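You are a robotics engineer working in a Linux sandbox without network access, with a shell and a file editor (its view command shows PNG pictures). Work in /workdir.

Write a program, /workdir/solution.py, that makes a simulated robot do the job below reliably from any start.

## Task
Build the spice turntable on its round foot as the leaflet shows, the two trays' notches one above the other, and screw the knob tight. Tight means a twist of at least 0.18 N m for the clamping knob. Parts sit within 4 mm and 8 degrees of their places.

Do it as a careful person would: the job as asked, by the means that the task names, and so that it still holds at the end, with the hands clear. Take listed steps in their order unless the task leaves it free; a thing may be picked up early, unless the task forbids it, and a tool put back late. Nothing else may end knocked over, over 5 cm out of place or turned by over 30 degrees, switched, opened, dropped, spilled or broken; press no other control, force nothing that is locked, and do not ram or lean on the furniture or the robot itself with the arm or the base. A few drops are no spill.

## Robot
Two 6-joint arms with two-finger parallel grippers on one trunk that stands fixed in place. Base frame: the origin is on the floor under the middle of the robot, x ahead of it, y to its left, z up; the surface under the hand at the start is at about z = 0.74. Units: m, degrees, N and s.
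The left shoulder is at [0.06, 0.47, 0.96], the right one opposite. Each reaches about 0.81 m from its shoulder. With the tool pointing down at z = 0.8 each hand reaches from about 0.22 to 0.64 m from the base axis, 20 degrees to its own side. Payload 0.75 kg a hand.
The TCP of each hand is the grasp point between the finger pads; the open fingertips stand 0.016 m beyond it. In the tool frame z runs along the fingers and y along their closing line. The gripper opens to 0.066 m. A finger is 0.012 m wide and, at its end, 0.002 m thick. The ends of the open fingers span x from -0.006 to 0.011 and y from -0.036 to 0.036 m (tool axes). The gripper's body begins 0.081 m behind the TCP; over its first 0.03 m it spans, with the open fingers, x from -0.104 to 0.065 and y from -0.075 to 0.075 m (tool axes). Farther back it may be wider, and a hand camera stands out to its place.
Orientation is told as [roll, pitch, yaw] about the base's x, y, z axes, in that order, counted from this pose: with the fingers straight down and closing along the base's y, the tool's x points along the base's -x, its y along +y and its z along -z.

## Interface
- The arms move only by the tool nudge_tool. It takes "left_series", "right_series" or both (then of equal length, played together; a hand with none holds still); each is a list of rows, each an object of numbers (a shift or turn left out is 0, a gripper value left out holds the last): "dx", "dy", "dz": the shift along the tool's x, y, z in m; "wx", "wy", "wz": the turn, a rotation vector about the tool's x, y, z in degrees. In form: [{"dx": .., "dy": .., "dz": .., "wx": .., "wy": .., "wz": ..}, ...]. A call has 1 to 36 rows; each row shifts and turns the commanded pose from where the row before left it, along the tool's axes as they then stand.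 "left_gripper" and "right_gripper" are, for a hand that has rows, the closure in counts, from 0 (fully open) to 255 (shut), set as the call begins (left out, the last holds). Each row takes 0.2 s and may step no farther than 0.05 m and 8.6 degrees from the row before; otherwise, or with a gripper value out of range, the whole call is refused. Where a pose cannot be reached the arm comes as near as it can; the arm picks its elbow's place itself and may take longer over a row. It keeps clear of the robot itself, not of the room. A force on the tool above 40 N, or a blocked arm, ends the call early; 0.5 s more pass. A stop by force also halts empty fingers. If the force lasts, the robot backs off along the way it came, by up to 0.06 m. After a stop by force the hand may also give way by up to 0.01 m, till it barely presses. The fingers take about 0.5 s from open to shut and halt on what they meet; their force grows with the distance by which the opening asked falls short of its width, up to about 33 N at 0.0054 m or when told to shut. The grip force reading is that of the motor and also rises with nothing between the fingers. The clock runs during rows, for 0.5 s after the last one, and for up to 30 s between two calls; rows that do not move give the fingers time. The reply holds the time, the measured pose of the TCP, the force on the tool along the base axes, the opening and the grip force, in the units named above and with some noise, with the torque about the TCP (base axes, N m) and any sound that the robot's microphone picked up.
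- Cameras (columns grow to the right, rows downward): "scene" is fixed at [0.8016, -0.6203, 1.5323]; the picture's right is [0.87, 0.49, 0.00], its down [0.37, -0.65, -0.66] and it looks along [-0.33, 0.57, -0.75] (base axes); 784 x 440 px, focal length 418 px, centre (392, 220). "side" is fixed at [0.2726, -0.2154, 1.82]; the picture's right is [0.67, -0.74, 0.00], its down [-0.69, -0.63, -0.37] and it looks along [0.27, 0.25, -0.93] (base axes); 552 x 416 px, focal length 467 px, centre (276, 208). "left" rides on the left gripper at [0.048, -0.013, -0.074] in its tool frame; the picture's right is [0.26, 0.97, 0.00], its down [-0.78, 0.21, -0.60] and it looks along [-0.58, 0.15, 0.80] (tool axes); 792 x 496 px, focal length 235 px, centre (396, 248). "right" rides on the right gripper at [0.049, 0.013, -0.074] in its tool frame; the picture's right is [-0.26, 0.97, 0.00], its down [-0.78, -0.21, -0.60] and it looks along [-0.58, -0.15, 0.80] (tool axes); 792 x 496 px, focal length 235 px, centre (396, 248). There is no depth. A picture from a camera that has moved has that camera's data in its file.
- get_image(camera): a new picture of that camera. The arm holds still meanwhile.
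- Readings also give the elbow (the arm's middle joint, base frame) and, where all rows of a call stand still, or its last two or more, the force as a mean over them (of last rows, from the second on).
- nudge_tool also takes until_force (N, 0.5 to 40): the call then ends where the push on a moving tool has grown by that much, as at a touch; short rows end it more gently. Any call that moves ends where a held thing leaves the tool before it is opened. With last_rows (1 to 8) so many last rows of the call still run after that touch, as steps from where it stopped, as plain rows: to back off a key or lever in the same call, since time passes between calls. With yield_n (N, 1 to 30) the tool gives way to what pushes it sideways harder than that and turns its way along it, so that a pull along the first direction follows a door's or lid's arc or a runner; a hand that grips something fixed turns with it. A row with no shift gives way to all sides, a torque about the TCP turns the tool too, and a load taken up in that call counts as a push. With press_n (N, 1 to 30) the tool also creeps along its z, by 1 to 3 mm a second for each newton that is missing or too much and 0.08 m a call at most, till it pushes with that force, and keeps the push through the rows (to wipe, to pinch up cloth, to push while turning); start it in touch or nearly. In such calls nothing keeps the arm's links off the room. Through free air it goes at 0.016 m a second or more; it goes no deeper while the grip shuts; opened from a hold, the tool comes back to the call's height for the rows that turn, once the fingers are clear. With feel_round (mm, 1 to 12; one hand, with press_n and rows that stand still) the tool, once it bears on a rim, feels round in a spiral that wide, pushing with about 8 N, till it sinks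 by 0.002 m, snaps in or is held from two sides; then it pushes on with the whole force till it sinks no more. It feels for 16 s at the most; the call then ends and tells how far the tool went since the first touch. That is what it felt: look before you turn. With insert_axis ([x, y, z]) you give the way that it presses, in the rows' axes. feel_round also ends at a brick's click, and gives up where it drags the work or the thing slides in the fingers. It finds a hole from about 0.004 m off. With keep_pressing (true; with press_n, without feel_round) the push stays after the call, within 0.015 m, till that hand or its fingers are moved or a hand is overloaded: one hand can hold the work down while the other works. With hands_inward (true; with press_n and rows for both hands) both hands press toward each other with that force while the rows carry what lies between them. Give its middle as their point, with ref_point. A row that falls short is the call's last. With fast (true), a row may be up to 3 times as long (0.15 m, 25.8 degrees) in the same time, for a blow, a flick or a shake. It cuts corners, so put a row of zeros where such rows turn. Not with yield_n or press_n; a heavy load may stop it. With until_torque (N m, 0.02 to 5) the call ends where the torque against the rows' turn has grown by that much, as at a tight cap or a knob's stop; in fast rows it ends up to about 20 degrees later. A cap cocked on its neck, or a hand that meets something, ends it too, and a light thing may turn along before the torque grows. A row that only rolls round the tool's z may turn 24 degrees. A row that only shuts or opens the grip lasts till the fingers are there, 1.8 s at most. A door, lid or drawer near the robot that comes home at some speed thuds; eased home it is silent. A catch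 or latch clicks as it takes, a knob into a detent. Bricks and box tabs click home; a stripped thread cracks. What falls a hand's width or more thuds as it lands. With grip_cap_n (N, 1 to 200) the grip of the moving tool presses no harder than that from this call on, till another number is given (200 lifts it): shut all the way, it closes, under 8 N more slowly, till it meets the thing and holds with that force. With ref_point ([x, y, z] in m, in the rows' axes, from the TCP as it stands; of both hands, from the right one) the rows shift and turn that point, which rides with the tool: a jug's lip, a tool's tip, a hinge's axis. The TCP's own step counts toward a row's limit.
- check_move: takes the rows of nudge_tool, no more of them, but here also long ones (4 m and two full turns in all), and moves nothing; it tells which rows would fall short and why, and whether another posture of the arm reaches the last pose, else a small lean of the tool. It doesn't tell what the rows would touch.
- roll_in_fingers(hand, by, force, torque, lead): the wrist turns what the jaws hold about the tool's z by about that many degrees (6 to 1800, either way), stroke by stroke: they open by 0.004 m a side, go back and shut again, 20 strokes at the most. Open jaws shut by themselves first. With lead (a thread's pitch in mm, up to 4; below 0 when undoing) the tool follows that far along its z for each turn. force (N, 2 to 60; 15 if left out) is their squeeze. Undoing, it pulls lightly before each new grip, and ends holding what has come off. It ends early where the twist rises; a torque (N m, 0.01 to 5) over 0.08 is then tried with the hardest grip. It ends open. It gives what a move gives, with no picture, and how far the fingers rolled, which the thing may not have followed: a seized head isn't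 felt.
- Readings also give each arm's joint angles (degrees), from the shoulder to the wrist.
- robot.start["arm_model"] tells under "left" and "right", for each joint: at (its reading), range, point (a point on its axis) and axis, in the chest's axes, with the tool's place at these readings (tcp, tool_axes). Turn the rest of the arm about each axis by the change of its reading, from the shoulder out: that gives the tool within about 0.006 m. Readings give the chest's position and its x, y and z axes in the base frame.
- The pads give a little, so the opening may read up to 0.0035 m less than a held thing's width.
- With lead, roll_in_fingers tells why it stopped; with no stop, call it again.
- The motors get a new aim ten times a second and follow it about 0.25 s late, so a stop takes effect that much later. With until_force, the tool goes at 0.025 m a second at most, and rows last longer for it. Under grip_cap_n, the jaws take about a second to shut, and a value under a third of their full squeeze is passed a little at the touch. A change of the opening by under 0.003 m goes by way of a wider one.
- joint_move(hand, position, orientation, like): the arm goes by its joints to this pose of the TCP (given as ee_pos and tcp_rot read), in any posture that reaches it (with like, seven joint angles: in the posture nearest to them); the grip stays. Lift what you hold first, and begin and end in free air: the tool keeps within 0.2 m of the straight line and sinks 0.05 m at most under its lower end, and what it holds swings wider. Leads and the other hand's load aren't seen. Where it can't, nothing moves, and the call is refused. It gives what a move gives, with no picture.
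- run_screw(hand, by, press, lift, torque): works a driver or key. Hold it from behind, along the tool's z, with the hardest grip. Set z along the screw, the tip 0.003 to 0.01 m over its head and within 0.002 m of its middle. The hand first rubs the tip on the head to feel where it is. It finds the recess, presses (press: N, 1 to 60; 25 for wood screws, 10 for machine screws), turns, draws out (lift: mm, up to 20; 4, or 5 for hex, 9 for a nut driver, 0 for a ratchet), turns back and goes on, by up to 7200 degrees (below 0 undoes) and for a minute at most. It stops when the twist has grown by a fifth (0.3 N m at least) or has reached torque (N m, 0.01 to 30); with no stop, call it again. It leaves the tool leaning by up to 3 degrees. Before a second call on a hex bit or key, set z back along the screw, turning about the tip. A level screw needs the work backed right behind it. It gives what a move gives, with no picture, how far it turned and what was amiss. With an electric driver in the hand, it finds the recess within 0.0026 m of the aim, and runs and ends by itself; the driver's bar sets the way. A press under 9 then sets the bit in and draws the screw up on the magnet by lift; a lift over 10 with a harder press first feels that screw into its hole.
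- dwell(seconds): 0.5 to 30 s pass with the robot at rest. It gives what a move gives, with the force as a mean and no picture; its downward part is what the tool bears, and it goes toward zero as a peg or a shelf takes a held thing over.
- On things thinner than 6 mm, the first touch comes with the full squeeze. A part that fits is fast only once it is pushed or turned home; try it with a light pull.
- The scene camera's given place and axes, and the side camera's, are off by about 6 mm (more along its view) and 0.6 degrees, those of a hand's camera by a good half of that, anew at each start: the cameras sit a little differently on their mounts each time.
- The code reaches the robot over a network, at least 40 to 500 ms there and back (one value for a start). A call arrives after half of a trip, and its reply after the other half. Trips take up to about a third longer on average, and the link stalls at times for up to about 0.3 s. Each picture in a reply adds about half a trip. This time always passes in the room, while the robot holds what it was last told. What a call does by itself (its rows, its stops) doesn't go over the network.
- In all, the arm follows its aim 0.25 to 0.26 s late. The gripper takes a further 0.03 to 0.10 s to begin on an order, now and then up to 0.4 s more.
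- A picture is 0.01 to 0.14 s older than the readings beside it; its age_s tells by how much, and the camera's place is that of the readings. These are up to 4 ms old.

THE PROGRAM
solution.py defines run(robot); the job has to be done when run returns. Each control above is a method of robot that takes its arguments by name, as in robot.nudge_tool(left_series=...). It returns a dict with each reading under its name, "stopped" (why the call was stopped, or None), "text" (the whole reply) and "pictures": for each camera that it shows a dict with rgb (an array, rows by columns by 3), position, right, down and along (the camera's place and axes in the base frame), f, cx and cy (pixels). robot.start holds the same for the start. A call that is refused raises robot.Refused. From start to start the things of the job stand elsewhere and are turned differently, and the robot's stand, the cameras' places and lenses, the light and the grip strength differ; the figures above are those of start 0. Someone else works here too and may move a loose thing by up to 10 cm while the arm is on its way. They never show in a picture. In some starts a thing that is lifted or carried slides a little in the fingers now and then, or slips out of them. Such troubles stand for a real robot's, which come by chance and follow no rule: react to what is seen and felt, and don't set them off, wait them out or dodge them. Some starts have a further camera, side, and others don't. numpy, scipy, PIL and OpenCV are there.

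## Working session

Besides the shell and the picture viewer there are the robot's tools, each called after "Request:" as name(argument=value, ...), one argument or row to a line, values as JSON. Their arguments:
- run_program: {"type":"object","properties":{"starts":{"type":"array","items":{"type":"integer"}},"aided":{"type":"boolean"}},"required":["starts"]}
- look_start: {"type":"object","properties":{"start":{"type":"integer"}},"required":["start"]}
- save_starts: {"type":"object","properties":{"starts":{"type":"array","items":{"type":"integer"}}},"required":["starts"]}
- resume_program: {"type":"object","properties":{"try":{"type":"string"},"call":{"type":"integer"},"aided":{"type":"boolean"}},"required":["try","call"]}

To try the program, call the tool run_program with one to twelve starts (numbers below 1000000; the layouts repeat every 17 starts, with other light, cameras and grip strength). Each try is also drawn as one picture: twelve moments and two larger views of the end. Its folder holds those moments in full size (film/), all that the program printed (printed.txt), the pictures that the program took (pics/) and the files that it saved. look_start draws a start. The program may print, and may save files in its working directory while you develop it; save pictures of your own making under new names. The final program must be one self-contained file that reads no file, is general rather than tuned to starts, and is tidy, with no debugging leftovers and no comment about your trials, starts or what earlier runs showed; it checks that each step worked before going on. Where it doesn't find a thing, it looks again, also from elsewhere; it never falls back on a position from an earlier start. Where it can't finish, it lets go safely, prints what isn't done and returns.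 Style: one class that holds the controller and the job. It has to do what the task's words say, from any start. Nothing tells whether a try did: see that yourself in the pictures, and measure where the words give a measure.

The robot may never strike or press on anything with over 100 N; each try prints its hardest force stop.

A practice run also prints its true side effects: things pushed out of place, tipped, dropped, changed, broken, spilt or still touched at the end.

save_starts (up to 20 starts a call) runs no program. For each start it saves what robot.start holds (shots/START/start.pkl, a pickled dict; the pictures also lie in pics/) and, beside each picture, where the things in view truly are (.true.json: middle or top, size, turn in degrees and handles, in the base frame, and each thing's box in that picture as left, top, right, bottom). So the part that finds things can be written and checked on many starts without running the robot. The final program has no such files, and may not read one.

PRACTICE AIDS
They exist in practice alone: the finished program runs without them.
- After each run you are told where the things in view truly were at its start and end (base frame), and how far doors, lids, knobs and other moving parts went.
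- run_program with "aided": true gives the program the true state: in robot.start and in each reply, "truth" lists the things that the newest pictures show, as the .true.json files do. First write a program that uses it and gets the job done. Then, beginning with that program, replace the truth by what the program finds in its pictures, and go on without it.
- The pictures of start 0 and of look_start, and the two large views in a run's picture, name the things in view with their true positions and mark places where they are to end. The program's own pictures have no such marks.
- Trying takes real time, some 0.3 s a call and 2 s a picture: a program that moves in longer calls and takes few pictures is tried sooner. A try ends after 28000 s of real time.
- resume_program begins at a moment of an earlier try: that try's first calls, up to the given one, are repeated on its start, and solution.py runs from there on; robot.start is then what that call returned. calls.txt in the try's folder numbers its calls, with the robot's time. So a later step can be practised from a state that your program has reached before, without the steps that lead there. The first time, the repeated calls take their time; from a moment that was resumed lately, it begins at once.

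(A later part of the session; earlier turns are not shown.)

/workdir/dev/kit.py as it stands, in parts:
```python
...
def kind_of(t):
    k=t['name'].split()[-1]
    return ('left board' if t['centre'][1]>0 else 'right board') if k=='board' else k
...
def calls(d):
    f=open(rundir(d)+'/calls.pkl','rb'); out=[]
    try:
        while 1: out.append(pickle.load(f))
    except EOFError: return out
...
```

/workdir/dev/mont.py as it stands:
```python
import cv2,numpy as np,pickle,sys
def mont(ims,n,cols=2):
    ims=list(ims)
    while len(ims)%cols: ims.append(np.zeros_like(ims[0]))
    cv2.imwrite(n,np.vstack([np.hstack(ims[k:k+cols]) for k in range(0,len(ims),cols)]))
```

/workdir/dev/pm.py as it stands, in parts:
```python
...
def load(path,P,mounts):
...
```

```bash
cd /workdir && cat src/70_stack.py
```

```text
    # ------------------------------------------------------------ turning the stack

    def built(self, *kinds):
        """The parts of some kinds that are in their places, from the bottom up."""
        return sorted((thing for thing in self.all_of(*kinds) if thing.built), key=lambda thing: self.pose(thing)[2, 3])

    def plan_spin(self, angle):
        """The easiest arm and grasp for turning the stack on its bearing, or None."""
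        plans, axis = [], upright(self.pose(*self.built("pole")))
        for arm, thing in product(self.arms, self.built("pole") + self.built("support", "tray", "tube", "collar")[-1:]):
            ways = self.ways_to_take(arm, thing, PARTS[thing.kind].width * MM + 0.009, 22 * DEG)
            if ways:
                grasps, holds, costs = ways
                turns = axis @ turn(Z, np.linspace(0, angle, 9))[:, None] @ inverse(axis)
                postures = self.solve(arm, turns @ self.pose(thing) @ holds)
                costs = 0.5 * costs + strain(postures).max(0)
                costs[np.abs(np.diff(postures, axis=0)).max((0, 2)) > 1.2] = np.inf
                k = costs.argmin()
                plans.append(Record(cost=costs[k], arm=arm, thing=thing, grasp=grasps[k]))
        return cheapest(plans)

    def spin(self, plan, angle):
        arm, (pole,) = plan.arm, self.built("pole")
        self.close_on(plan)
        axis = upright(self.pose(pole))
        turns = axis @ turn(Z, np.linspace(0, angle, int(abs(angle) / (6 * DEG)) + 2)) @ inverse(axis)
        path = self.solve(arm, turns @ self.pose(arm.hand))
        self.drive(arm, path[1:] + arm.joints - path[0], free=False)
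        self.assume(pole, pole.parent, turns[-1] @ axis, doubt(0.3, 0.2, 1, 8))
        self.back_off(arm)
        self.look_with_both(arm)

    def turn_to_suit(self, planner, easy):
        """A planner's plan. Where that is not easy, the stack is first turned to a better heading."""
        plan = planner(np.inf)
        for pole in self.built("pole") * 2:
            limit, step, choice = plan.cost - 1 if plan else np.inf, pole.step, None
            for angle in np.array([40, -40, 80, -80, 120, -120, 160, -160]) * DEG:
                if limit > easy - 1:
                    pole.step = step @ turn(Z, angle)
                    option, pole.step = planner(limit), step
                    grasp = option and self.plan_spin(angle)
                    if grasp:
                        limit, choice = option.cost, (grasp, angle)
            if not choice:
                break
            self.spin(*choice)
            plan = planner(np.inf)
        return plan

    def find_heading(self):
        """Finds anew how the stack is turned, by the notch of its top tray."""
        for tray in self.built("tray")[-1:]:
            pole, views, angles = tray.parent, [self.take_view(name) for name in self.cameras], np.arange(180) * 2 * DEG
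            for view in views:
                self.mask(view)
                view.unexplained = view.uncovered
            scores = likeness(views, "tray", self.pose(tray) @ turn(Z, angles), 3 * MM)[0]
            self.assume(pole, pole.parent, self.pose(pole) @ turn(Z, angles[scores.argmax()]), doubt(0.3, 0.3, 1.5, 3))
            for view in views:
                self.take_in(view)

    # ------------------------------------------------------------ the foot

    def in_the_way(self, plan):
        """The things that the foot or the hand would meet on the way to a site, or that the trays would cover."""
        way = between(self.pose(plan.thing), plan.goal, 20)
        tools = np.r_[way @ plan.grasp, way[[0, -1]] @ plan.grasp @ shift(-0.04 * Z)]
        hand = np.concatenate(self.arm_balls(plan.arm, self.solve(plan.arm, tools), OPEN))
        rim = np.concatenate(carry(way, np.r_[circle(70, 8), circle(35, 8, 12)] * MM))
        balls, result = np.r_[hand, np.c_[rim, np.zeros(len(rim))]], []
        for thing in self.things:
            if thing.known and thing is not plan.thing:
                pose, small = self.pose(thing), thing.kind in SMALL
                gap = np.min(distance(thing.shape, carry(inverse(pose), balls[:, :3])) - balls[:, 3])
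                keep_off = (0.085 if thing.kind in ("bearing", "pole") else 0.115) + thing.shape.breadth
                if gap < 0.01 * small or small and norm((pose - plan.goal)[:2, 3]) < keep_off:
                    result.append(thing)
        return result

    def plan_site(self, foot):
        """The arm, grasp and site for the foot that need least clearing."""
        small, plans = [thing for thing in self.all_of(*SMALL) if thing.known], []
        turns, knob = np.arange(-3, 4) * 15 * DEG, self.pose(*self.all_of("knob"))
        for site, gone in product(SITES, (small, [thing for thing in small if thing.kind != "pole"])):
            for thing in gone:
                thing.known = False
            options = [self.plan_transfer(foot, site @ turn(Z, yaw_of(self.pose(foot)) + turns), np.abs(turns), arms=[arm])
                       for arm in self.arms]
            for thing in gone:
                thing.known = True
            for plan in filter(None, options):
                plan.clear = self.in_the_way(plan)
                plan.cost += 20 * abs(site[1, 3]) + 2 * (site[1, 3] * knob[1, 3] < 0)
                plan.cost += sum(2 + 10 * thing.shape.height if thing.kind in SMALL else 30 for thing in plan.clear)
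                plans.append(plan)
        return cheapest(plans)

    def bring_foot(self):
        """Clears the way, and slides the foot, which is too heavy to lift, to where both hands can build."""
        for _ in range(8):
            foot, = self.loose("foot")
            plan = self.plan_site(foot)
            if plan is None:
                raise RuntimeError("the foot is out of reach")
            clear = sorted((thing for thing in plan.clear if thing.kind in SMALL), key=lambda thing: -thing.shape.height)
            if not any(self.put_aside(thing) for thing in clear):
                break
        self.take_hold(plan)
        self.drag(plan.arm, plan.goal)
        self.release_foot(plan.arm)
        if not self.sees(plan.arm, foot) or norm((self.pose(foot) - plan.goal)[:2, 3]) > 0.015:
            raise RuntimeError("the foot has not come to its site")
        foot.built = True

    def release_foot(self, arm):
        self.loosen(arm.pinch, 2 * GRIP_PLAY)
        self.look(arm.name)
        pose = upright(self.pose(arm.held))
        pose[2, 3] = TABLE
        self.let_go(arm, None, pose, doubt(3, 0.2, 0.1, 0.1))

    # ------------------------------------------------------------ putting parts in

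    def bring_over(self, arm, anchor, place, within):
        self.make_way(self.other(arm), self.pose(anchor)[:3, 3])
        self.travel(arm, self.posture_near(arm, self.tool_for(arm, shift(0.007 * Z) @ self.pose(anchor) @ place)))
        self.line_up(arm, anchor, place, within)

    def ease_in(self, arm, anchor, seat, entry, radius):
        """Sets the load into a round hole: tipped, its low edge finds the wall, then it is righted."""
        inward = unit((arm.shoulder - self.pose(anchor))[:3, 3] * (1, 1, 0))

        def at(back, height, tip):
            goal = self.pose(anchor) @ seat
            pivot = shift(carry(goal @ inverse(self.in_hand(arm)), self.lowest_point(arm)))
            return shift(height * Z - back * inward) @ pivot @ turn(np.cross(Z, inward), tip) @ inverse(pivot) @ goal

        tip, back, aside = 8 * DEG, 1.2 * MM + 0.07 * radius, 135 * radius * inward
        self.bring_over(arm, anchor, inverse(self.pose(anchor)) @ at(back, entry + radius * tip + 4 * MM, tip), 0.9 * MM)
        self.guide(arm, (at(back, entry, tip), -2 * Z, 4), (at(0, entry, tip), aside - 2 * Z, 3),
                   (at(0, entry - MM, tip), aside - 2 * Z, 2), (at(0, entry - 3 * MM, 0), 0.7 * aside - 3 * Z, 5),
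                   (at(0, entry - 6 * MM, 0), -4 * Z, 3))
        self.check_depth(arm, at(0, entry - 2.5 * MM, 0))
        self.guide(arm, (at(0, 0, 0), -3 * Z, int(entry / 0.004)), (at(0, 0, 0), -10 * Z, 3))

    def thread(self, arm, pole, seat, entry, drop):
        """Leads the load down the square pole, wiggling it over the pole's shoulder."""
        def at(height, wiggle=0):
            return self.pose(pole) @ shift(max(height, 0) * Z) @ turn(Z, wiggle * DEG) @ seat

        self.bring_over(arm, pole, shift((entry + 0.005) * Z) @ seat, MM)
        self.guide(arm, (at(entry - 0.016), 0 * Z, 5), (at(entry - 0.022, 3), -Z, 3),
                   (at(entry - 0.026, -3), -Z, 3), (at(entry - 0.035), -Z, 3))
        self.check_depth(arm, at(entry - 0.024))
        self.guide(arm, (at(drop + 0.005), -Z, int((entry - drop) / 0.008)), (at(drop), -2 * Z, 3))

    def slot_in(self, arm, tray, seat):
        """Slides a divider down between the tray's guides."""
        self.bring_over(arm, tray, shift(0.026 * Z) @ seat, MM)
        self.line_up(arm, tray, shift(0.014 * Z) @ seat, 0.8 * MM)
        goal = self.pose(tray) @ seat
        self.guide(arm, (shift(0.006 * Z) @ goal, -Z, 4), (goal, -3 * Z, 3))
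        self.check_depth(arm, shift(0.006 * Z) @ goal)

    def start_thread(self, arm, pole, seat):
        """Sets the knob on the stud and turns it till the thread has it."""
        seats = seat @ alike("knob")
        poses = shift(0.02 * Z) @ self.pose(pole) @ seats @ turn(Z, -np.arange(0, 201, 10) * DEG)[:, None]
        strains = np.maximum.accumulate(strain(self.solve(arm, self.tool_for(arm, poses))))
        seat = seats[np.argmin(np.minimum(strains, 3).mean(0) + strains[0])]
        self.bring_over(arm, pole, shift(0.01 * Z) @ seat, 0.7 * MM)
        self.guide(arm, (self.pose(pole) @ shift(MM * Z) @ seat, -3 * Z, 6))
        poses = self.pose(arm.held) @ turn(Z, -np.arange(0, 201, 5) * DEG)
        reached = np.isfinite(np.cumsum(strain(self.solve(arm, shift(0.02 * Z) @ self.tool_for(arm, poses)))))
        self.guide(arm, *[(pose, -3 * Z, 1) for pose in poses[:max(reached.sum(), 1)]])

    def check_depth(self, arm, pose):
        if self.pose(arm.held)[2, 3] > pose[2, 3]:
            raise RuntimeError(f"the {arm.held.kind} has not gone in")

    def plan_step(self, step, anchor, limit):
        seats, costs = step.seat @ alike(step.kind), 0.0
        if step.kind == "pole":
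            seats = step.seat @ alike("foot")
        elif step.kind == "tray" and self.built("tray"):
            heading = yaw_of(inverse(self.pose(anchor)) @ self.pose(*self.built("tray")))
            seats = seats @ turn(Z, heading - wrap(heading, np.pi / 2))
        elif step.kind == "tray":
            seats = step.seat @ alike("pole")
            costs = 0.5 * np.abs(wrap(yaw_of(self.pose(anchor) @ seats) - 45 * DEG))
        return cheapest(self.plan_transfer(thing, self.pose(anchor) @ seats, costs, step.entry, step.drop, limit)
                        for thing in self.all_of(step.kind) if thing.known and not thing.built)

    def prepare(self, step, anchor):
        """A plan for a step. A part that lies awkwardly is first stood up elsewhere, or its neighbour is."""
        moved = []
        while True:
            things = self.loose(step.kind)
            plan = self.turn_to_suit(lambda limit: self.plan_step(step, anchor, limit), 4 if step.kind in ("tray", "divider") else np.inf)
            if plan and (plan.cost < 6 or step.kind in ("tray", "divider")):
                return plan
            neighbours = [other for other in self.all_of(*SMALL[1:]) if not plan and other.known and not other.built
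                          and any(norm((self.pose(other) - self.pose(thing))[:2, 3]) < 0.15 for thing in things)]
            moved.append(next((thing for thing in things + neighbours if thing not in moved and self.put_aside(thing)), None))
            if moved[-1] is None:
                break
        if plan is None:
            raise RuntimeError(f"there is no way to take the {step.name}")
        return plan

    def install(self, step):
        """Does one step of the leaflet, and sees that the part sits."""
        anchor = self.built(step.anchor)[-1]
        plan = self.prepare(step, anchor)
        arm, thing, seat = plan.arm, plan.thing, inverse(self.pose(anchor)) @ plan.goal
        self.pick(plan)
        if step.anchor == "foot":
            self.ease_in(arm, anchor, seat, step.entry, 0.022 if step.kind == "bearing" else 0.01)
        elif step.anchor == "tray":
            self.slot_in(arm, anchor, seat)
        elif step.kind == "knob":
            self.start_thread(arm, anchor, seat)
        else:
            self.thread(arm, anchor, seat, step.entry, plan.drop)
        self.guide(arm, (self.pose(thing), -Z, 2))
        self.let_go(arm, anchor, self.pose(anchor) @ seat, doubt(0.8, 2.5 + 0.2 * plan.drop / MM, 1.5, 3))
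        for pole in self.built("pole"):
            self.loosen(pole, POLE_PLAY)
        if self.look_with_both(arm)[thing.slot] < FAIR_MATCH:
            self.forget(thing)
            raise RuntimeError(f"the {step.name} is not seen in its place")
        error = inverse(self.pose(anchor) @ seat) @ self.pose(thing)
        self.note_seat(step, thing, error)
        if norm(error[:3, 3]) > 3 * MM or tilt_of(error) > 4 * DEG:
            raise RuntimeError(f"the {step.name} does not sit")
        thing.built = True

    def note_seat(self, step, thing, error):
        pass

    # ------------------------------------------------------------ tightening

    def plan_brace(self, limit):
        """Which hand stops the upper tray with shut fingers in its notch, and how, while the other turns the knob."""
        tray, plans = self.pose(self.built("tray")[-1]), []
        aside, radius, lean = np.array(list(product((0, -10), (0.085, 0.075), (70, 60)))).T
        stops = (shift(np.outer(radius, X) + (0, -0.024, 0.01)) @ turn(Z, aside * DEG) @ turn(Y, lean * DEG)
                 @ POINTING_DOWN @ shift(-PINCH))
        for arm in self.arms:
            postures = self.solve(arm, tray @ stops)
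            balls = self.arm_balls(arm, postures, 0)
            local = carry(inverse(tray), balls[..., :3])
            swept = (np.maximum(norm(local[..., :2], axis=2) - 0.115, 0.139 - local[..., 2]) - balls[..., 3]).min(1)
            costs = (strain(postures) + strain(self.solve(arm, tray @ stops @ shift(-0.05 * Z))) / 2
                     + self.crowding(self.gaps(balls).min(1) / 2) + self.crowding(swept / 3)
                     + strain(self.solve(self.other(arm), self.over(self.other(arm), carry(tray, 0.1 * Z)))))
            plans.append(Record(cost=costs.min(), arm=arm, stop=stops[costs.argmin()]))
        return cheapest(plan for plan in plans if plan.cost < limit)

    @staticmethod
    def over(arm, point, roll=0.0):
        """The tool pointing straight down at a point, with the wrist rolled from its middle."""
        ahead = point - arm.shoulder[:3, 3]
        return shift(point) @ turn(Z, np.arctan2(ahead[1], ahead[0]) - roll) @ POINTING_DOWN

    def centre_on(self, arm, knob):
        """Brings the open fingers round the knob, by sight."""
        self.loosen(knob.parent, POLE_PLAY)
        self.loosen(knob, doubt(0.1, 1.5, 0.1, 0))
        if self.look_with_both(arm)[knob.slot] < FAIR_MATCH:
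            raise RuntimeError("the knob is not seen on the pole")
        tool = shift(carry(self.pose(knob), 0.022 * Z)) @ turn(Z, yaw_of(self.pose(arm.hand) @ POINTING_DOWN)) @ POINTING_DOWN
        tool = tool @ shift(-MM * X)
        if (self.pose(arm.hand) - tool)[2, 3] > 0.015:
            self.settle(arm, shift(0.025 * Z) @ tool, within=1.2 * MM, tries=3)
        self.settle(arm, tool, within=1.2 * MM, tries=3)
        self.relax(arm)

    def stroke(self, arm, knob):
        """Turns the knob as far as the wrist goes or till it is tight. Returns the highest twist felt."""
        self.roll(arm, -160 * DEG - arm.joints[5])
        self.centre_on(arm, knob)
        self.roll(arm, 10 * DEG)
        idle, twists = arm.twist, [0.0]
        self.grip(arm, 0)
        while arm.joints[5] < 145 * DEG and abs(arm.width - 0.0407) < 1.5 * MM and twists[-1] < FIRM_TWIST:
            self.roll(arm, min((50 if twists[-1] < 0.07 else 18) * DEG, 155 * DEG - arm.joints[5]))
            twists.append(arm.twist - idle)
        self.note_stroke(arm, idle, twists)
        self.grip(arm, 0.056)
        return max(twists)

    def note_stroke(self, arm, idle, twists):
        pass

    def tighten(self):
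        (knob,), tray, plan = self.built("knob"), self.built("tray")[-1], self.plan_brace(np.inf)
        if plan is None:
            raise RuntimeError("no hand reaches the notch")
        brace, arm = plan.arm, self.other(plan.arm)
        self.make_way(brace, self.pose(knob)[:3, 3])
        self.grip(arm, 0.056)
        self.travel(arm, self.solve(arm, self.over(arm, carry(self.pose(knob), 0.055 * Z))))
        self.grip(brace, 0)
        self.travel(brace, self.solve(brace, self.pose(tray) @ plan.stop @ shift(-0.05 * Z)))
        self.look(brace.name)
        self.settle(brace, self.pose(tray) @ plan.stop, PINCH, 1.5 * MM, 3)
        self.relax(brace)
        for _ in range(14):
            twist = self.stroke(arm, knob)
            if twist >= TIGHT_TWIST and (inverse(self.pose(knob.parent)) @ self.pose(knob))[2, 3] < KNOB_HOME + 4 * MM:
                break
        else:
            raise RuntimeError("the knob does not get tight")
        self.glide(brace, self.pose(brace.hand) @ shift((0, -0.004, -0.06)))
        self.make_way(brace, self.pose(knob)[:3, 3])
        self.back_off(arm)

    def straighten(self):
        """Stands the pole upright in the play of its bearing."""
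        (foot, pole, knob), arm = self.built("foot", "pole", "knob"), min(self.arms, key=lambda arm: abs(self.pose(arm.hand)[1, 3]))
        for _ in range(5):
            self.loosen(pole, POLE_PLAY)
            for name in self.cameras:
                self.look(name)
            lean = (self.pose(knob) - self.pose(foot))[:3, 3] * (1, 1, 0)
            self.note_lean(lean)
            if norm(lean) < 2 * MM:
                return
            self.grip(arm, 0.056)
            self.travel(arm, self.solve(arm, self.over(arm, carry(self.pose(knob), 0.055 * Z))))
            self.centre_on(arm, knob)
            self.grip(arm, 0.038)
            for _ in range(3):
                self.loosen(pole, POLE_PLAY)
                self.look_with_both(arm)
                self.glide(arm, shift((self.pose(foot) - self.pose(knob))[:3, 3] * (1, 1, 0)) @ self.pose(arm.hand), 2 * MM)
            self.back_off(arm)
        raise RuntimeError("the pole leans")

    def note_lean(self, lean):
        pass
```

```bash
cd /workdir && cat dev/harness.py && cat g l m; ls dev; ls runs | tail -8
```

```text
from kit import *
import traceback
U=doubt(1,1,1,1)
class Counter:
    def __init__(s,r): s.r=r; s.start=r.start; s.Refused=r.Refused; s.n=0; s.t=0; s.f=open('calls.pkl','wb'); s.truth=r.start.get('truth'); pickle.dump(r.start,open('start.pkl','wb'))
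    def __getattr__(s,k):
        def f(**a):
            if os.path.exists('/workdir/STOP') or os.path.exists('STOP') or s.n>=s.most: raise SystemError('stopped')
            s.n+=1; r=getattr(s.r,k)(**a); s.t=r.get('t',s.t); s.truth=r.get('truth') or s.truth
            pickle.dump((s.n,k,a,{**r,'pictures':{c:{**p,'rgb':None} for c,p in (r.get('pictures') or {}).items()}}),s.f); s.f.flush()
            if k!='get_image':
                ex=[l for l in r['text'].split('\n') if not l.startswith(('left_','right_','t:','chest','stop')) and 'joints allow' not in l]
                if ex or r['stopped']: print('   !!',s.n,k,r['stopped'],ex)
            return r
        return f
    most=2000
def err(T,kind,pose):
    ts=[t for t in T or [] if kind_of(t)==kind]
    if not ts: return ''
    c=carry(pose,shape_of(kind).middle); t=min(ts,key=lambda t:norm(c-t['centre']))
    return f"e{norm(c-t['centre'])*1e3:.0f}"+(f"t{t['tilt']}" if t['tilt'] else '')
class Dev(TurntableBuilder):
    loud=False; skip=0; until=None; most_troubles=12
    def say(s,*a): print(f'[{s.robot.n} {s.robot.t:.0f}s]',*a); sys.stdout.flush()
    def take_in(s,v):
        super().take_in(v); a=v.camera.arm
        s.say('look',v.name,' '.join(f"{s.nodes[k].kind[:4]}{'*' if a and a.held is s.nodes[k] else '+' if s.nodes[k].built else ''}{int(q*100)}" for k,q in v.matches.items() if q<.4 or s.nodes[k].built or (a and a.held is s.nodes[k])),
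              np.round(to_twist(s.errors[a.pinch.slot])/U,1) if a and a.held else '')
        cv2.imwrite(f'o{s.robot.n:04d}.jpg',picture(s,v)); return v
    def drive(s,arm,path,free=True):
        want=s.tool_at(arm,path[-1]); p0=s.pose(arm.hand); super().drive(arm,path,free); M=s.pose(arm.hand)
        s.say('move' if free else 'push',arm.name[0],len(path),'by',np.round((want-p0)[:3,3]*1e3,1),'err',np.round((M-want)[:3,3]*1e3,1),round(norm(to_twist(inverse(want)@M)[3:])/DEG,1),'F',arm.force,'w',round(arm.width*1e3,1))
    def close_on(s,p):
        s.say('# take',p.thing.kind,p.arm.name,f'cost {p.cost:.1f} lean',round(float(np.arctan2(-p.grasp[2,0],abs(p.grasp[2,2]))/DEG)),'drop',getattr(p,'drop',''),s.pose(p.thing)[:3,3]); super().close_on(p)
    def put_aside(s,t): s.say('# aside',t.kind); return super().put_aside(t)
    def spin(s,p,a): s.say('# spin',round(a/DEG)); super().spin(p,a)
    def study(s,w,views):
        r=super().study(w,views)
        s.say('## study',''.join(str(int(v.good)) for v in views),' '.join(f"{t.kind[:4]}:{err(s.robot.truth,t.kind,s.pose(t))+('T%d'%(tilt_of(s.pose(t))/DEG) if tilt_of(s.pose(t))>.04 else '') if t.known else 'MISSING'}" for t in w)); return r
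    def note_offers(s,offers,fallen):
        for kind in dict.fromkeys(o.kind for o in offers):
            if kind in SMALL: s.say('offer',kind[:5],' | '.join(f"{'F'+str(round(tilt_of(o.pose)/DEG)) if fallen else ''} {o.spot[:2]} {err(s.robot.truth,kind,o.pose)} q{o.worth:.2f}" for o in offers if o.kind==kind))
    def true(s,*kinds):
        if not s.robot.truth: return ''
        f=[t for t in s.robot.truth if kind_of(t)=='foot']; s.foot0=np.r_[f[0]['centre'][:2],0] if f else getattr(s,'foot0',0)
        return ' '.join(f"{kind_of(t)[:4]}{np.round((t['centre']-s.foot0)*1e3)}y{t['yaw']}t{t['tilt']}" for t in s.robot.truth if kind_of(t) in kinds and norm((t['centre']-s.foot0)[:2])<.1)
    def note_seat(s,step,t,e): s.say('## seat',step.name,np.round(to_twist(e)/U,1),s.true(t.kind))
    def note_stroke(s,a,idle,tw): s.say('# stroke',idle,np.array(tw[1:]),'w',round(a.width*1e3,1),s.true('knob','pole'))
    def note_lean(s,l): s.say('## lean',l*1e3,s.true('knob','pole'))
    def note_trouble(s,e):
        s.say('### TROUBLE',e,[f.name for f in traceback.extract_tb(e.__traceback__)][1:]); s.most_troubles-=1
        if s.most_troubles<0: raise SystemError('too many troubles')
    def persist(s,action):
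        return True if s.skip else super().persist(action)
    def note_done(s,name):
        if s.skip: s.skip-=1; return
        s.ndone=getattr(s,'ndone',0)+1; s.say('=== done',name,'cpu',round(time.process_time()))
        pickle.dump({k:v for k,v in s.__dict__.items() if k not in('robot','skip','most_troubles','until')},open(f'ck{s.robot.n}.pkl','wb'))
        if name==s.until: raise SystemError('until')
def main(robot,resume=None,cls=Dev,job=None,**more):
    out=sys.stdout; sys.stdout=open('out.txt','w'); t=time.time(); os.system('cp /workdir/dev/core.py core_used.txt')
    try:
        if resume:
            b=cls.__new__(cls); b.__dict__.update(pickle.load(open(resume,'rb'))); b.robot=Counter(robot); b.skip=b.ndone
        else: b=cls(Counter(robot))
        b.__dict__.update(more); job(b) if job else b.run()
    except Exception: print('### CRASH'); traceback.print_exc(file=sys.stdout,limit=-4)
    print('=== real',round(time.time()-t),'cpu',round(time.process_time())); sys.stdout.flush(); sys.stdout=out
#!/bin/bash
# ./g RUN [pattern] : main lines of all tries of a run
for d in /workdir/runs/${1}*; do echo "--- $(basename $d)"; grep -E "${2:-##|!!|Not done|=== real|Error}" $d/out.txt | sed 's/  */ /g; s/\[ /[/g; s/ \]/]/g; s/\. / /g; s/\.\]/]/g' | cut -c1-${W:-200}; done
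#!/bin/bash
# ./l RUN from to : log lines of calls from..to
d=$(ls -d /workdir/runs/*${1} | tail -1); awk -v a=$2 -v b=$3 '{n=substr($1,2)+0} /^ +!!/{n=$2} n>=a && n<=b' $d/out.txt | sed 's/  */ /g; s/\[ /[/g; s/ \]/]/g; s/\. / /g; s/\.\]/]/g; s/ [0-9]*s\]/]/' | cut -c1-${W:-170}
#!/usr/bin/env python3
# ./m run n1 n2 ... : montage of overlays -> v/m.jpg
import sys,glob,cv2,os; sys.path.insert(0,'/workdir/dev'); from mont import mont
d=sorted(glob.glob(f'/workdir/runs/{sys.argv[1]}*'))[-1]; W=int(os.environ.get('W',700))
mont([cv2.resize(cv2.imread(f'{d}/o{int(n):04d}.jpg'),(W,W*5//8),interpolation=cv2.INTER_AREA) for n in sys.argv[2:]],'/workdir/v/m.jpg',min(2,len(sys.argv)-2))
P.pkl
P2.pkl
__pycache__
base.py
core.py
det.sh
ed.py
f1.py
f2.py
f3.py
f4.py
f5.py
f6.py
harness.py
job1.py
kin.pkl
kit.py
lay.py
mock.py
mont.py
pm.py
steps.py
t1.py
t2.py
t3.py
t4.py
t5.py
t6.py
t7.py
t8.py
t9.py
vis.py
032_start2
032_start27
032_start5
032_start7
032_start9
033_start21
033_start22
033_start34
```

```bash
cd /workdir && W=220 ./g 033 "# stroke" | cut -c1-170; W=150 ./g 033_start21 "##|=== |# spin|# aside"
```

```text
--- 033_start21
[629 887s] # stroke 0.04 [0.03 0.03 -0.01 0.02 -0.01 0.04] w 40.7 pole[-2 -1 877]y-162.0t1 knob[-3 -1 997]y-122.0t1
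[649 908s] # stroke -0.02 [0.06 0.08 0.07 0.04 0.1 0.09 0.07 0.06 0.08 0.08] w 40.7 pole[-2 0 877]y-163.0t1 knob[-4 0 996]y-65.0t1
[662 925s] # stroke 0.02 [0.05 0.02 0.02 0.04 0.03 0.05] w 40.7 pole[-2 0 877]y-163.0t1 knob[-4 -1 995]y-5.0t1
[677 943s] # stroke 0.01 [0.02 0.05 0.02 0.05 0.07 0.03 0.04] w 40.7 pole[-2 0 877]y-163.0t1 knob[-3 -1 993]y51.0t1
[690 959s] # stroke 0.06 [-0.02 0.02 0.02 0 0.02 0.03] w 40.7 pole[-2 0 877]y-163.0t1 knob[-4 0 992]y111.0t1
[706 977s] # stroke 0.02 [0.01 0.05 0.04 0 0.05 0.05] w 40.5 pole[-1 -1 877]y-162.0t0 knob[-1 -1 991]y172.0t0
[720 994s] # stroke 0.02 [0.01 0.04 0.06 0.13 0.21 0.29] w 40.5 pole[-1 0 877]y-163.0t0 knob[-1 0 990]y-64.0t0
--- 033_start22
--- 033_start34
[616 927s] # stroke 0.01 [0.1 0.05 0.03 0.04 0.07 0.09 0.08 0.05 0.06] w 39.8 pole[0 1 877]y46.0t0 knob[1 1 998]y-141.0t0
[631 946s] # stroke 0.05 [0 0.04 0.02 0.02 0.04 0.03] w 40.1 pole[0 0 877]y47.0t0 knob[0 0 996]y-78.0t0
[648 967s] # stroke 0.04 [0.02 0.07 0.03 0.03 0.02 0.01 0] w 40.1 pole[0 0 877]y46.0t0 knob[1 0 995]y-23.0t0
[662 985s] # stroke 0.07 [-0.01 0.01 -0.01 -0.02 -0.02 -0.01] w 40.5 pole[1 1 877]y45.0t1 knob[2 2 994]y39.0t1
[678 1005s] # stroke 0.01 [0.07 0.05 0.04 0.07 0.04 0.05 0.04 0.05] w 39.8 pole[0 2 877]y45.0t1 knob[1 3 993]y101.0t1
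[696 1027s] # stroke 0.03 [0.05 0.08 0.04 0.03 0.04 0.07 0.1 0.02] w 39.8 pole[5 3 878]y42.0t3 knob[10 5 992]y164.0t3
[712 1048s] # stroke 0.06 [0.03 0.04 0 0.02 0.02 0] w 39.8 pole[4 5 878]y40.0t3 knob[8 10 991]y-133.0t3
[726 1064s] # stroke 0.04 [0.1 0.1 0.15 0.21 0.22 0.29] w 39.8 pole[3 5 878]y40.0t3 knob[6 11 990]y90.0t3
--- 033_start21
[6 9s] === done calibration cpu 2
[9 9s] ## study 11 righ:e6 left:e7 leaf: tray:e6 tray:e6 foot:e6 divi:MISSING divi:MISSING divi:MISSING divi:MISSING pole:MISSING supp:MISSING supp:MI
[27 42s] ## study 111111111111 righ:e3 left:e5 leaf: tray:e5 tray:e4 foot:e4 divi:e3 divi:e3 divi:e5 divi:e5 pole:e4 supp:e4 supp:e4 tube:e5 bear:e4 c
[27 42s] # aside support
[51 101s] # aside bearing
[81 146s] ## study 1111 divi:e3
[122 202s] === done foot cpu 65
[151 241s] ## seat bearing [0.5 -0.3 0.3 0.1 0.8 -0] bear[0 1 788]y81.0t0
[151 241s] === done bearing cpu 71
[181 284s] ## seat pole [-0.2 0.5 0.6 -0.1 -0.2 0.8] pole[0 1 877]y-144.0t0
[181 284s] === done pole cpu 79
[211 326s] ## seat lower support [-0.7 0.7 -0.5 0.5 0.5 0.3] supp[-1 0 815]y-54.0t0
[211 326s] === done lower support cpu 87
[243 382s] ## seat lower tray [0.1 0.6 -0.4 0.2 0.2 0] tray[-1 1 841]y125.0t0
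[243 382s] === done lower tray cpu 103
[282 427s] ## seat first divider [-0 -0 1.4 -0.1 1 -0.3] divi[-50 -34 851]y35.0t0
[282 427s] === done first divider cpu 113
[319 467s] ## seat second divider [0.2 -0.5 1.3 -0.6 0.1 0] divi[-50 -33 851]y34.0t0 divi[33 -50 851]y124.0t0
[319 467s] === done second divider cpu 121
[352 512s] ## seat tube [0.7 -0.1 0.3 0 -0.6 0.3] tube[0 1 882]y-146.0t0
[352 512s] === done tube cpu 129
[379 549s] ## seat upper support [-0.4 -0.5 0.2 -0.4 0 -0.5] supp[-1 0 815]y-56.0t0 supp[0 0 925]y124.0t0
[379 549s] === done upper support cpu 136
[410 590s] ## seat upper tray [-0.1 -0.2 -0.1 -0.1 -0.4 -0.7] tray[0 0 841]y123.0t0 tray[-1 0 951]y123.0t0
[410 590s] === done upper tray cpu 142
[448 642s] ## seat third divider [-2 0.5 0.1 0.3 0.1 -0.2] divi[-49 -32 960]y-147.0t2 divi[-51 -32 851]y33.0t0 divi[33 -50 851]y123.0t0
[448 642s] === done third divider cpu 151
[487 688s] ## seat fourth divider [1.1 -0.1 0.1 0.4 0.3 0.3] divi[-49 -32 960]y-147.0t2 divi[33 -52 960]y-57.0t2 divi[-51 -32 851]y33.0t0 divi[33 -51 
[487 688s] === done fourth divider cpu 160
[515 732s] ### TROUBLE the collar has not gone in ['install', 'thread', 'check_depth']
[537 755s] ## seat collar [0.6 0.3 1.7 -4.2 4 0.5] coll[0 -1 971]y-146.0t6
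[537 755s] ### TROUBLE the collar does not sit ['install']
[573 801s] ## seat collar [0.1 0.1 0.4 -0.9 -0.9 0.2] coll[0 0 970]y124.0t1
[573 801s] === done collar cpu 190
[573 801s] === done turning the notch to a hand cpu 190
[605 848s] ## seat knob [1.1 -0.3 -1.1 0.5 -0 -0.4] knob[0 0 998]y178.0t0
[605 848s] === done knob cpu 198
[726 1007s] === done tightening the knob cpu 210
[730 1007s] ## lean [0.59 -0.44 0] pole[0 0 877]y-163.0t0 knob[0 0 990]y-63.0t0
[730 1007s] === done straightening the pole cpu 212
=== real 1446 cpu 212
```

```bash
cd /workdir && W=170 ./l 033_start22 335 412
```

```text
[335] look left tray+69 pole+77 foot+70 
[335] ## seat first divider [0.7 0.1 1.3 0.2 -0.6 -0.2] divi[-54 29 851]y-28.0t0
[335] === done first divider cpu 199
[336] look scene tray+60 pole+74 foot+76 divi+51 
[336] # take divider right cost 0.8 lean 25 drop 0.0 [0.44 -0.34 0.75]
[338] move r 26 by [169.6 -409.1 -60.6] err [-1.5 3.7 -1.2] 1.0 F [2.2 2.4 -2] w 44.9
[339] look right 
[340] move r 4 by [16.6 2 -39.2] err [-2.4 2.1 -0.9] 0.4 F [-1.6 0.1 0.3] w 44.9
[341] move r 1 by [2.4 -2.1 0.9] err [-1.5 -0.4 -0.8] 0.3 F [-0.7 -1 2.3] w 44.9
[342] move r 1 by [1.5 0.4 0.8] err [-1.2 -0.5 -0.7] 0.3 F [-1.8 -1.3 1.5] w 44.9
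[343] look right 
[345] move r 3 by [13.6 -0.5 -25.8] err [-0.5 -0.5 0.5] 0.4 F [-2.7 -0.8 1.4] w 26.8
[347] look right divi*82 [0.4 0.2 0.1 0 0.6 0.2]
[348] move r 4 by [-0 0 30] err [-0.2 -1.7 -1.3] 0.2 F [0 0.4 -1.9] w 3.7
[349] look right divi*82 [-0.2 0.4 -0.8 -0.2 -0.7 -0.2]
[350] move r 16 by [-163.4 304.3 114.8] err [2 -5.5 -1.1] 0.5 F [-1.5 -1.5 -0.2] w 3.7
[351] look right tray+84 divi*83 divi+64 pole+75 [-0.2 0.4 -1.2 -0.1 -0.9 -0.2]
[352] look left tray+74 pole+76 foot+70 divi+56 divi0 
[353] move r 4 by [2.5 14.6 -36.1] err [2.1 -2.2 1] 0.5 F [-0.8 -3.7 -0.6] w 3.7
[354] move r 1 by [-2.1 2.2 -1] err [0.4 0 0.1] 0.4 F [-1.3 -2.5 -0.6] w 3.7
[355] look right tray+76 divi*79 pole+69 divi+76 [-0.1 0.4 -1.4 -0.2 -0.9 -0.1]
[356] look left tray+71 pole+77 foot+69 divi+64 
[357] move r 1 by [0.4 1.3 -2.5] err [-0.4 1 1] 0.1 F [-1.4 -1.2 0.2] w 3.7
[358] move r 1 by [0.4 -1 -1] err [0.1 0.9 0.9] 0.2 F [-0.6 0.2 0.5] w 3.7
[359] move r 1 by [-0.1 -0.9 -0.9] err [-0.1 -0.4 -0.9] 0.2 F [0.5 0.6 -1.2] w 3.7
[360] look right tray+78 divi*75 pole+80 divi+76 left37 [0.4 0.7 -3.6 -0.2 -1.1 -0.1]
[361] look left tray+69 pole+76 foot+70 divi+62 
[362] move r 1 by [-0.3 -0.6 -10.8] err [-0.2 1.1 0.8] 0.2 F [0 0.9 1.3] w 3.7
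[363] look right tray+84 divi*78 pole+75 divi+84 supp0 [-0.1 0.5 -2.6 0.2 0.7 0.2]
[364] look left tray+70 pole+81 foot+70 divi+59 
[365] move r 1 by [-0.5 -2.3 0.2] err [0.5 -0.5 -2.3] 0.3 F [2.2 2.6 -1.1] w 3.7
[366] move r 1 by [-0.5 0.5 2.3] err [0.1 -0.3 -1.4] 0.1 F [1.6 4.3 -1.1] w 3.7
[367] move r 1 by [-0.1 0.3 1.4] err [0.3 -1 -0.7] 0.2 F [0.5 2.1 -1.2] w 3.7
[368] move r 1 by [-0.3 1 0.7] err [-0.3 -0.2 0.2] 0.1 F [0.2 0.1 -2.1] w 3.7
[369] push r 7 by [-1 -2.4 -18.7] err [1.9 0.4 3.2] 0.3 F [0.5 0.7 1.1] w 3.7
[370] push r 2 by [-0.4 -0.9 -1.5] err [-0.4 0.7 1.3] 0.3 F [0.3 1.5 -1.2] w 3.7
[372] move r 3 by [-6.8 -14.7 31] err [1.4 1.6 0.2] 0.2 F [1.2 3.2 -0.2] w 26.8
[373] look right tray+87 pole+88 divi+87 foot+22 
[374] look left tray+69 pole+79 foot+69 divi+65 
[374] ## seat second divider [-0.7 0.7 -0.4 1.5 -0.4 0] divi[-55 27 851]y-27.0t1 divi[-29 -55 850]y63.0t1
[374] === done second divider cpu 209
[375] look scene tray+60 pole+71 divi+48 foot+71 divi+48 
[375] # take tube left cost 0.2 lean 30 drop 0.0 [0.56 0.25 0.75]
[376] move r 10 by [34.8 -161.7 66.4] err [-2.5 1.1 0.2] 0.6 F [2.1 1.9 0.3] w 26.8
[379] move l 12 by [236.8 11 -87.4] err [-1.5 -0.5 0.5] 0.4 F [-2.6 0.6 0.2] w 51.0
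[380] look left foot+63 tray+34 bear+64 supp+71 pole+62 
[381] move l 4 by [12 -8.5 -39.3] err [-0.2 -0.6 2.4] 0.6 F [-3.5 1.1 0.2] w 51.0
[382] look left foot+73 bear+60 pole+55 
[383] move l 3 by [5.1 -13.5 -28.3] err [-0 -0.8 1.5] 0.6 F [-3.4 0.1 1.1] w 51.0
[384] move l 1 by [0 0.8 -1.5] err [-0.6 -0.6 -1] 0.1 F [0.2 -0.4 1.2] w 51.0
[385] move l 1 by [0.6 0.6 1] err [0.1 -0.8 -0.7] 0.4 F [3 -1.2 -0.3] w 51.0
[386] move l 1 by [-0.1 0.8 0.7] err [-0.4 -0.3 -0.7] 0.1 F [0.1 0.2 -2.5] w 51.0
[388] look left tube*87 foot+70 tray+76 [-0.8 0.9 -1.2 -0.5 -0 0.1]
[389] move l 4 by [0 0 30] err [-1.1 0.9 -4.4] 0.6 F [1.8 -0.2 -2.3] w 27.7
[390] look left tube*91 foot+68 tray+56 [-0.8 0.9 -1.1 -0.5 -0 0.2]
[391] move l 18 by [-250.9 -197.9 255.1] err [2.7 4.5 -2.7] 1.2 F [1.1 -2.1 -0.3] w 27.7
[392] look left tray+19 tube*86 pole+25 divi+32 [-0.8 0.9 -1.2 -0.7 -0.3 0.3]
[393] look right tray+24 divi+40 foot+66 pole+73 divi+20 
[394] move l 3 by [-4.4 -9.3 -32.8] err [1.7 1.9 2.8] 0.5 F [-0.4 -0.6 0.8] w 27.7
[395] move l 1 by [-1.7 -1.9 -2.8] err [0.4 0 1.2] 0.3 F [-0.5 0.5 1.1] w 27.7
[396] look left tray+36 tube*88 pole+61 divi+36 [-1 1 -0.7 -0.6 -0.4 0.3]
[397] look right tray+29 divi+0 foot+66 pole+73 divi+25 
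[398] move l 1 by [1.5 2.4 0.3] err [0.1 -1 -1.9] 0.2 F [2.4 -3.6 0.2] w 27.7
[399] move l 1 by [-0.1 1 1.9] err [-0.1 0.5 -1.9] 0.5 F [1.1 -0.7 -2.4] w 27.7
[400] move l 1 by [0.1 -0.5 1.9] err [1.1 -0.2 0.1] 0.2 F [1 -0.8 -2] w 27.7
[401] move l 1 by [-1.1 0.2 -0.1] err [0.9 -0.3 2.1] 0.5 F [2.8 -1.6 0.4] w 27.7
[402] move l 1 by [-0.9 0.3 -2.1] err [0 0.2 1.8] 0.2 F [-0.3 0.6 -0.4] w 27.7
[403] push l 14 by [-0.1 0 -43.4] err [5.8 5.2 11] 1.4 F [0.6 6 6.5] w 27.7
[404] push l 20 by [-6.2 -5.1 -117.3] err [10.5 10.9 1.9] 1.1 F [1.5 11 6.9] w 27.5
[405] push l 2 by [-0.4 0.6 -1.5] err [2.1 6 -2.3] 0.9 F [-0.2 7.4 2] w 27.5
[407] move l 3 by [1.9 17.1 30.5] err [-1.8 -0.3 -0.4] 0.4 F [2.1 -3.6 -0.3] w 50.6
[408] look left tray+29 divi+68 pole+66 foot+78 supp+62 tube34 
[409] look right tray+63 foot+66 divi+70 pole+72 divi+53 
[409] ### TROUBLE the tube is not seen in its place ['install']
[410] push l 1 by [0 0 0] err [0.2 0.9 -0] 0.2 F [0.5 0 -0.3] w 50.6
[411] push r 1 by [0 0 0] err [0 -0.1 0.1] 0.1 F [-0.7 -0.4 -0.2] w 65.8
```

```bash
cd /workdir && cat dev/kit.py && cat > dev/tr.py <<'E'
# python3 dev/tr.py RUN kind from to : true poses by call
import sys,glob; sys.path.insert(0,'/workdir/dev')
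from kit import *
d=sorted(glob.glob(f'/workdir/runs/*{sys.argv[1]}'))[-1]; kinds=sys.argv[2].split(','); a,b=map(int,sys.argv[3:5]); f=open(d+'/calls.pkl','rb'); last=None
while True:
    try: n,k,arg,r=pickle.load(f)
    except EOFError: break
    if a<=n<=b and r.get('truth'):
        s=' '.join(f"{kind_of(t)[:4]}{np.round(np.array(t['centre'])*1e3).astype(int).tolist()}y{t['yaw']:.0f}t{t['tilt']}" for t in r['truth'] if kind_of(t) in kinds)
        if s and s!=last: print(n,round(r['t']),s.replace(', ',' ')); last=s
E
python3 dev/tr.py 033_start22 pole 335 412
```

```text
import sys,pickle,time,os,json
sys.path.insert(0,'/workdir/dev'); sys.path.insert(0,'/workdir')
from core import *
from mont import mont
np.set_printoptions(suppress=True,linewidth=200,precision=2)
def start_of(s): return Record(start=pickle.load(open(f'/workdir/shots/{s}/start.pkl','rb')))
def kind_of(t):
    k=t['name'].split()[-1]
    return ('left board' if t['centre'][1]>0 else 'right board') if k=='board' else k
def true_pose(t): return shift([*t['centre'][:2],t['foot_top_z'][0]])@turn(Z,t['yaw']*DEG)
def from_truth(b,tr,sig=doubt(.5,.3,.1,.4)):
    for t in tr:
        if kind_of(t) in DRAWINGS and not t['tilt']: b.add_thing(kind_of(t),true_pose(t),sig)
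def picture(b,view,things=None,k=1,balls=None,crop=None):
    im=cv2.resize(np.ascontiguousarray(view.image[...,::-1]),None,fx=k,fy=k,interpolation=cv2.INTER_CUBIC); im=(255*(np.clip(im,0,255)/255.)**.75).astype(np.uint8)
    known=[t for t in b.things if t.known]; bl=[(t.shape,b.pose(t)) for t in known]+view.fingers
    for sh,po in (bl if things is None else [(t.shape,b.pose(t)) for t in things]):
        o=outline(view,sh,po,bl,most=3000)
        for u in (project(view,carry(po,o.local))[0]+.5)*k-.5: cv2.circle(im,(int(round(u[0])),int(round(u[1]))),0 if k<3 else 1,(0,255,0),-1)
    if balls is not None:
        uv,z=project(view,balls[:,:3])
        for u,d,r in zip((uv+.5)*k,z,balls[:,3]):
            if d>.02: cv2.circle(im,(int(u[0]),int(u[1])),int(r*view.focal/d*k),(0,200,255),1)
    if crop is not None:
        u=(project(view,np.array(crop[0]))[0]+.5)*k; im=cv2.getRectSubPix(im,(crop[1],crop[2]),(float(round(u[0]))+.5,float(round(u[1]))+.5))
    return np.ascontiguousarray(im[::-1,::-1]) if view.name in('left','right') else im
import glob
def rundir(d): return '/workdir/runs/'+d[:-1] if d.endswith('/') else glob.glob(f'/workdir/runs/{d}*')[0]
def calls(d):
    f=open(rundir(d)+'/calls.pkl','rb'); out=[]
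    try:
        while 1: out.append(pickle.load(f))
    except EOFError: return out
class Replay:
    """plays back a try's replies in order"""
    Refused=ValueError
    def __init__(s,d,stop=None):
        s.c=calls(d); s.d=rundir(d); s.i=0; s.stop=stop; s.start=pickle.load(open(s.d+'/start.pkl','rb')) if os.path.exists(s.d+'/start.pkl') else {}
        fs=sorted(glob.glob(s.d+'/pics/*.png'),key=lambda f:int(os.path.basename(f).split('_')[0])); g=[c for c in s.c if c[1]=='get_image']; s.files={c[0]:f for c,f in zip(g,fs[-len(g):])}
    def reply(s,n):
        n,kk,aa,r=s.c[n-1]
        if kk=='get_image': r={**r,'pictures':{aa['camera']:{**r['pictures'][aa['camera']],'rgb':cv2.imread(s.files[n])[...,::-1]}}}
        return r
    def __getattr__(s,k):
        def f(**a):
            if s.i==s.stop: raise KeyboardInterrupt
            assert s.c[s.i][1]==k,(s.c[s.i][:2],k); s.i+=1; return s.reply(s.i)
        return fTraceback (most recent call last):
  File "/workdir/dev/tr.py", line 10, in <module>
    if s and s!=last: print(n,round(r['t']),s.replace(', ',' ')); last=s
                                    ~^^^^^
KeyError: 't'
```

```bash
cd /workdir && sed -i "s/round(r\['t'\])/round(r.get('t',0))/" dev/tr.py && python3 dev/tr.py 033_start22 pole 335 412; python3 - <<'E'
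import sys; sys.path.insert(0,'/workdir/dev')
from kit import *
c=calls('033_start22')
for n,k,a,r in c[373:381]:
    print(n,k,{x:(len(y) if isinstance(y,list) else y) for x,y in a.items()},[l for l in r['text'].split('\n') if 'sound' in l.lower()])
print(c[375][3].keys())
E
```

```text
335 0 pole[306 28 877]y62t0
369 695 pole[304 26 877]y62t1
370 696 pole[303 26 877]y63t2
371 697 pole[305 27 877]y63t0
403 745 pole[307 17 878]y62t6
404 749 pole[305 6 882]y62t10
405 751 pole[306 12 880]y62t8
406 752 pole[303 29 877]y61t1
374 get_image {'camera': 'left'} []
375 get_image {'camera': 'scene'} []
376 nudge_tool {'right_series': 10} []
377 nudge_tool {'right_series': 1, 'right_gripper': 0} []
378 nudge_tool {'left_series': 1, 'left_gripper': 58} []
379 nudge_tool {'left_series': 12} []
380 get_image {'camera': 'left'} []
381 nudge_tool {'left_series': 4} []
dict_keys(['stopped', 'text', 't', 'left_ee_pos', 'left_tcp_rot', 'left_force', 'left_torque', 'left_width', 'left_finger_force', 'left_joint angles', 'left_elbow', 'right_ee_pos', 'right_tcp_rot', 'right_force', 'right_torque', 'right_width', 'right_finger_force', 'right_joint angles', 'right_elbow', "right joints allow a turn about the tool's z of", 'chest position', 'chest axes', 'truth', 'pictures'])
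```

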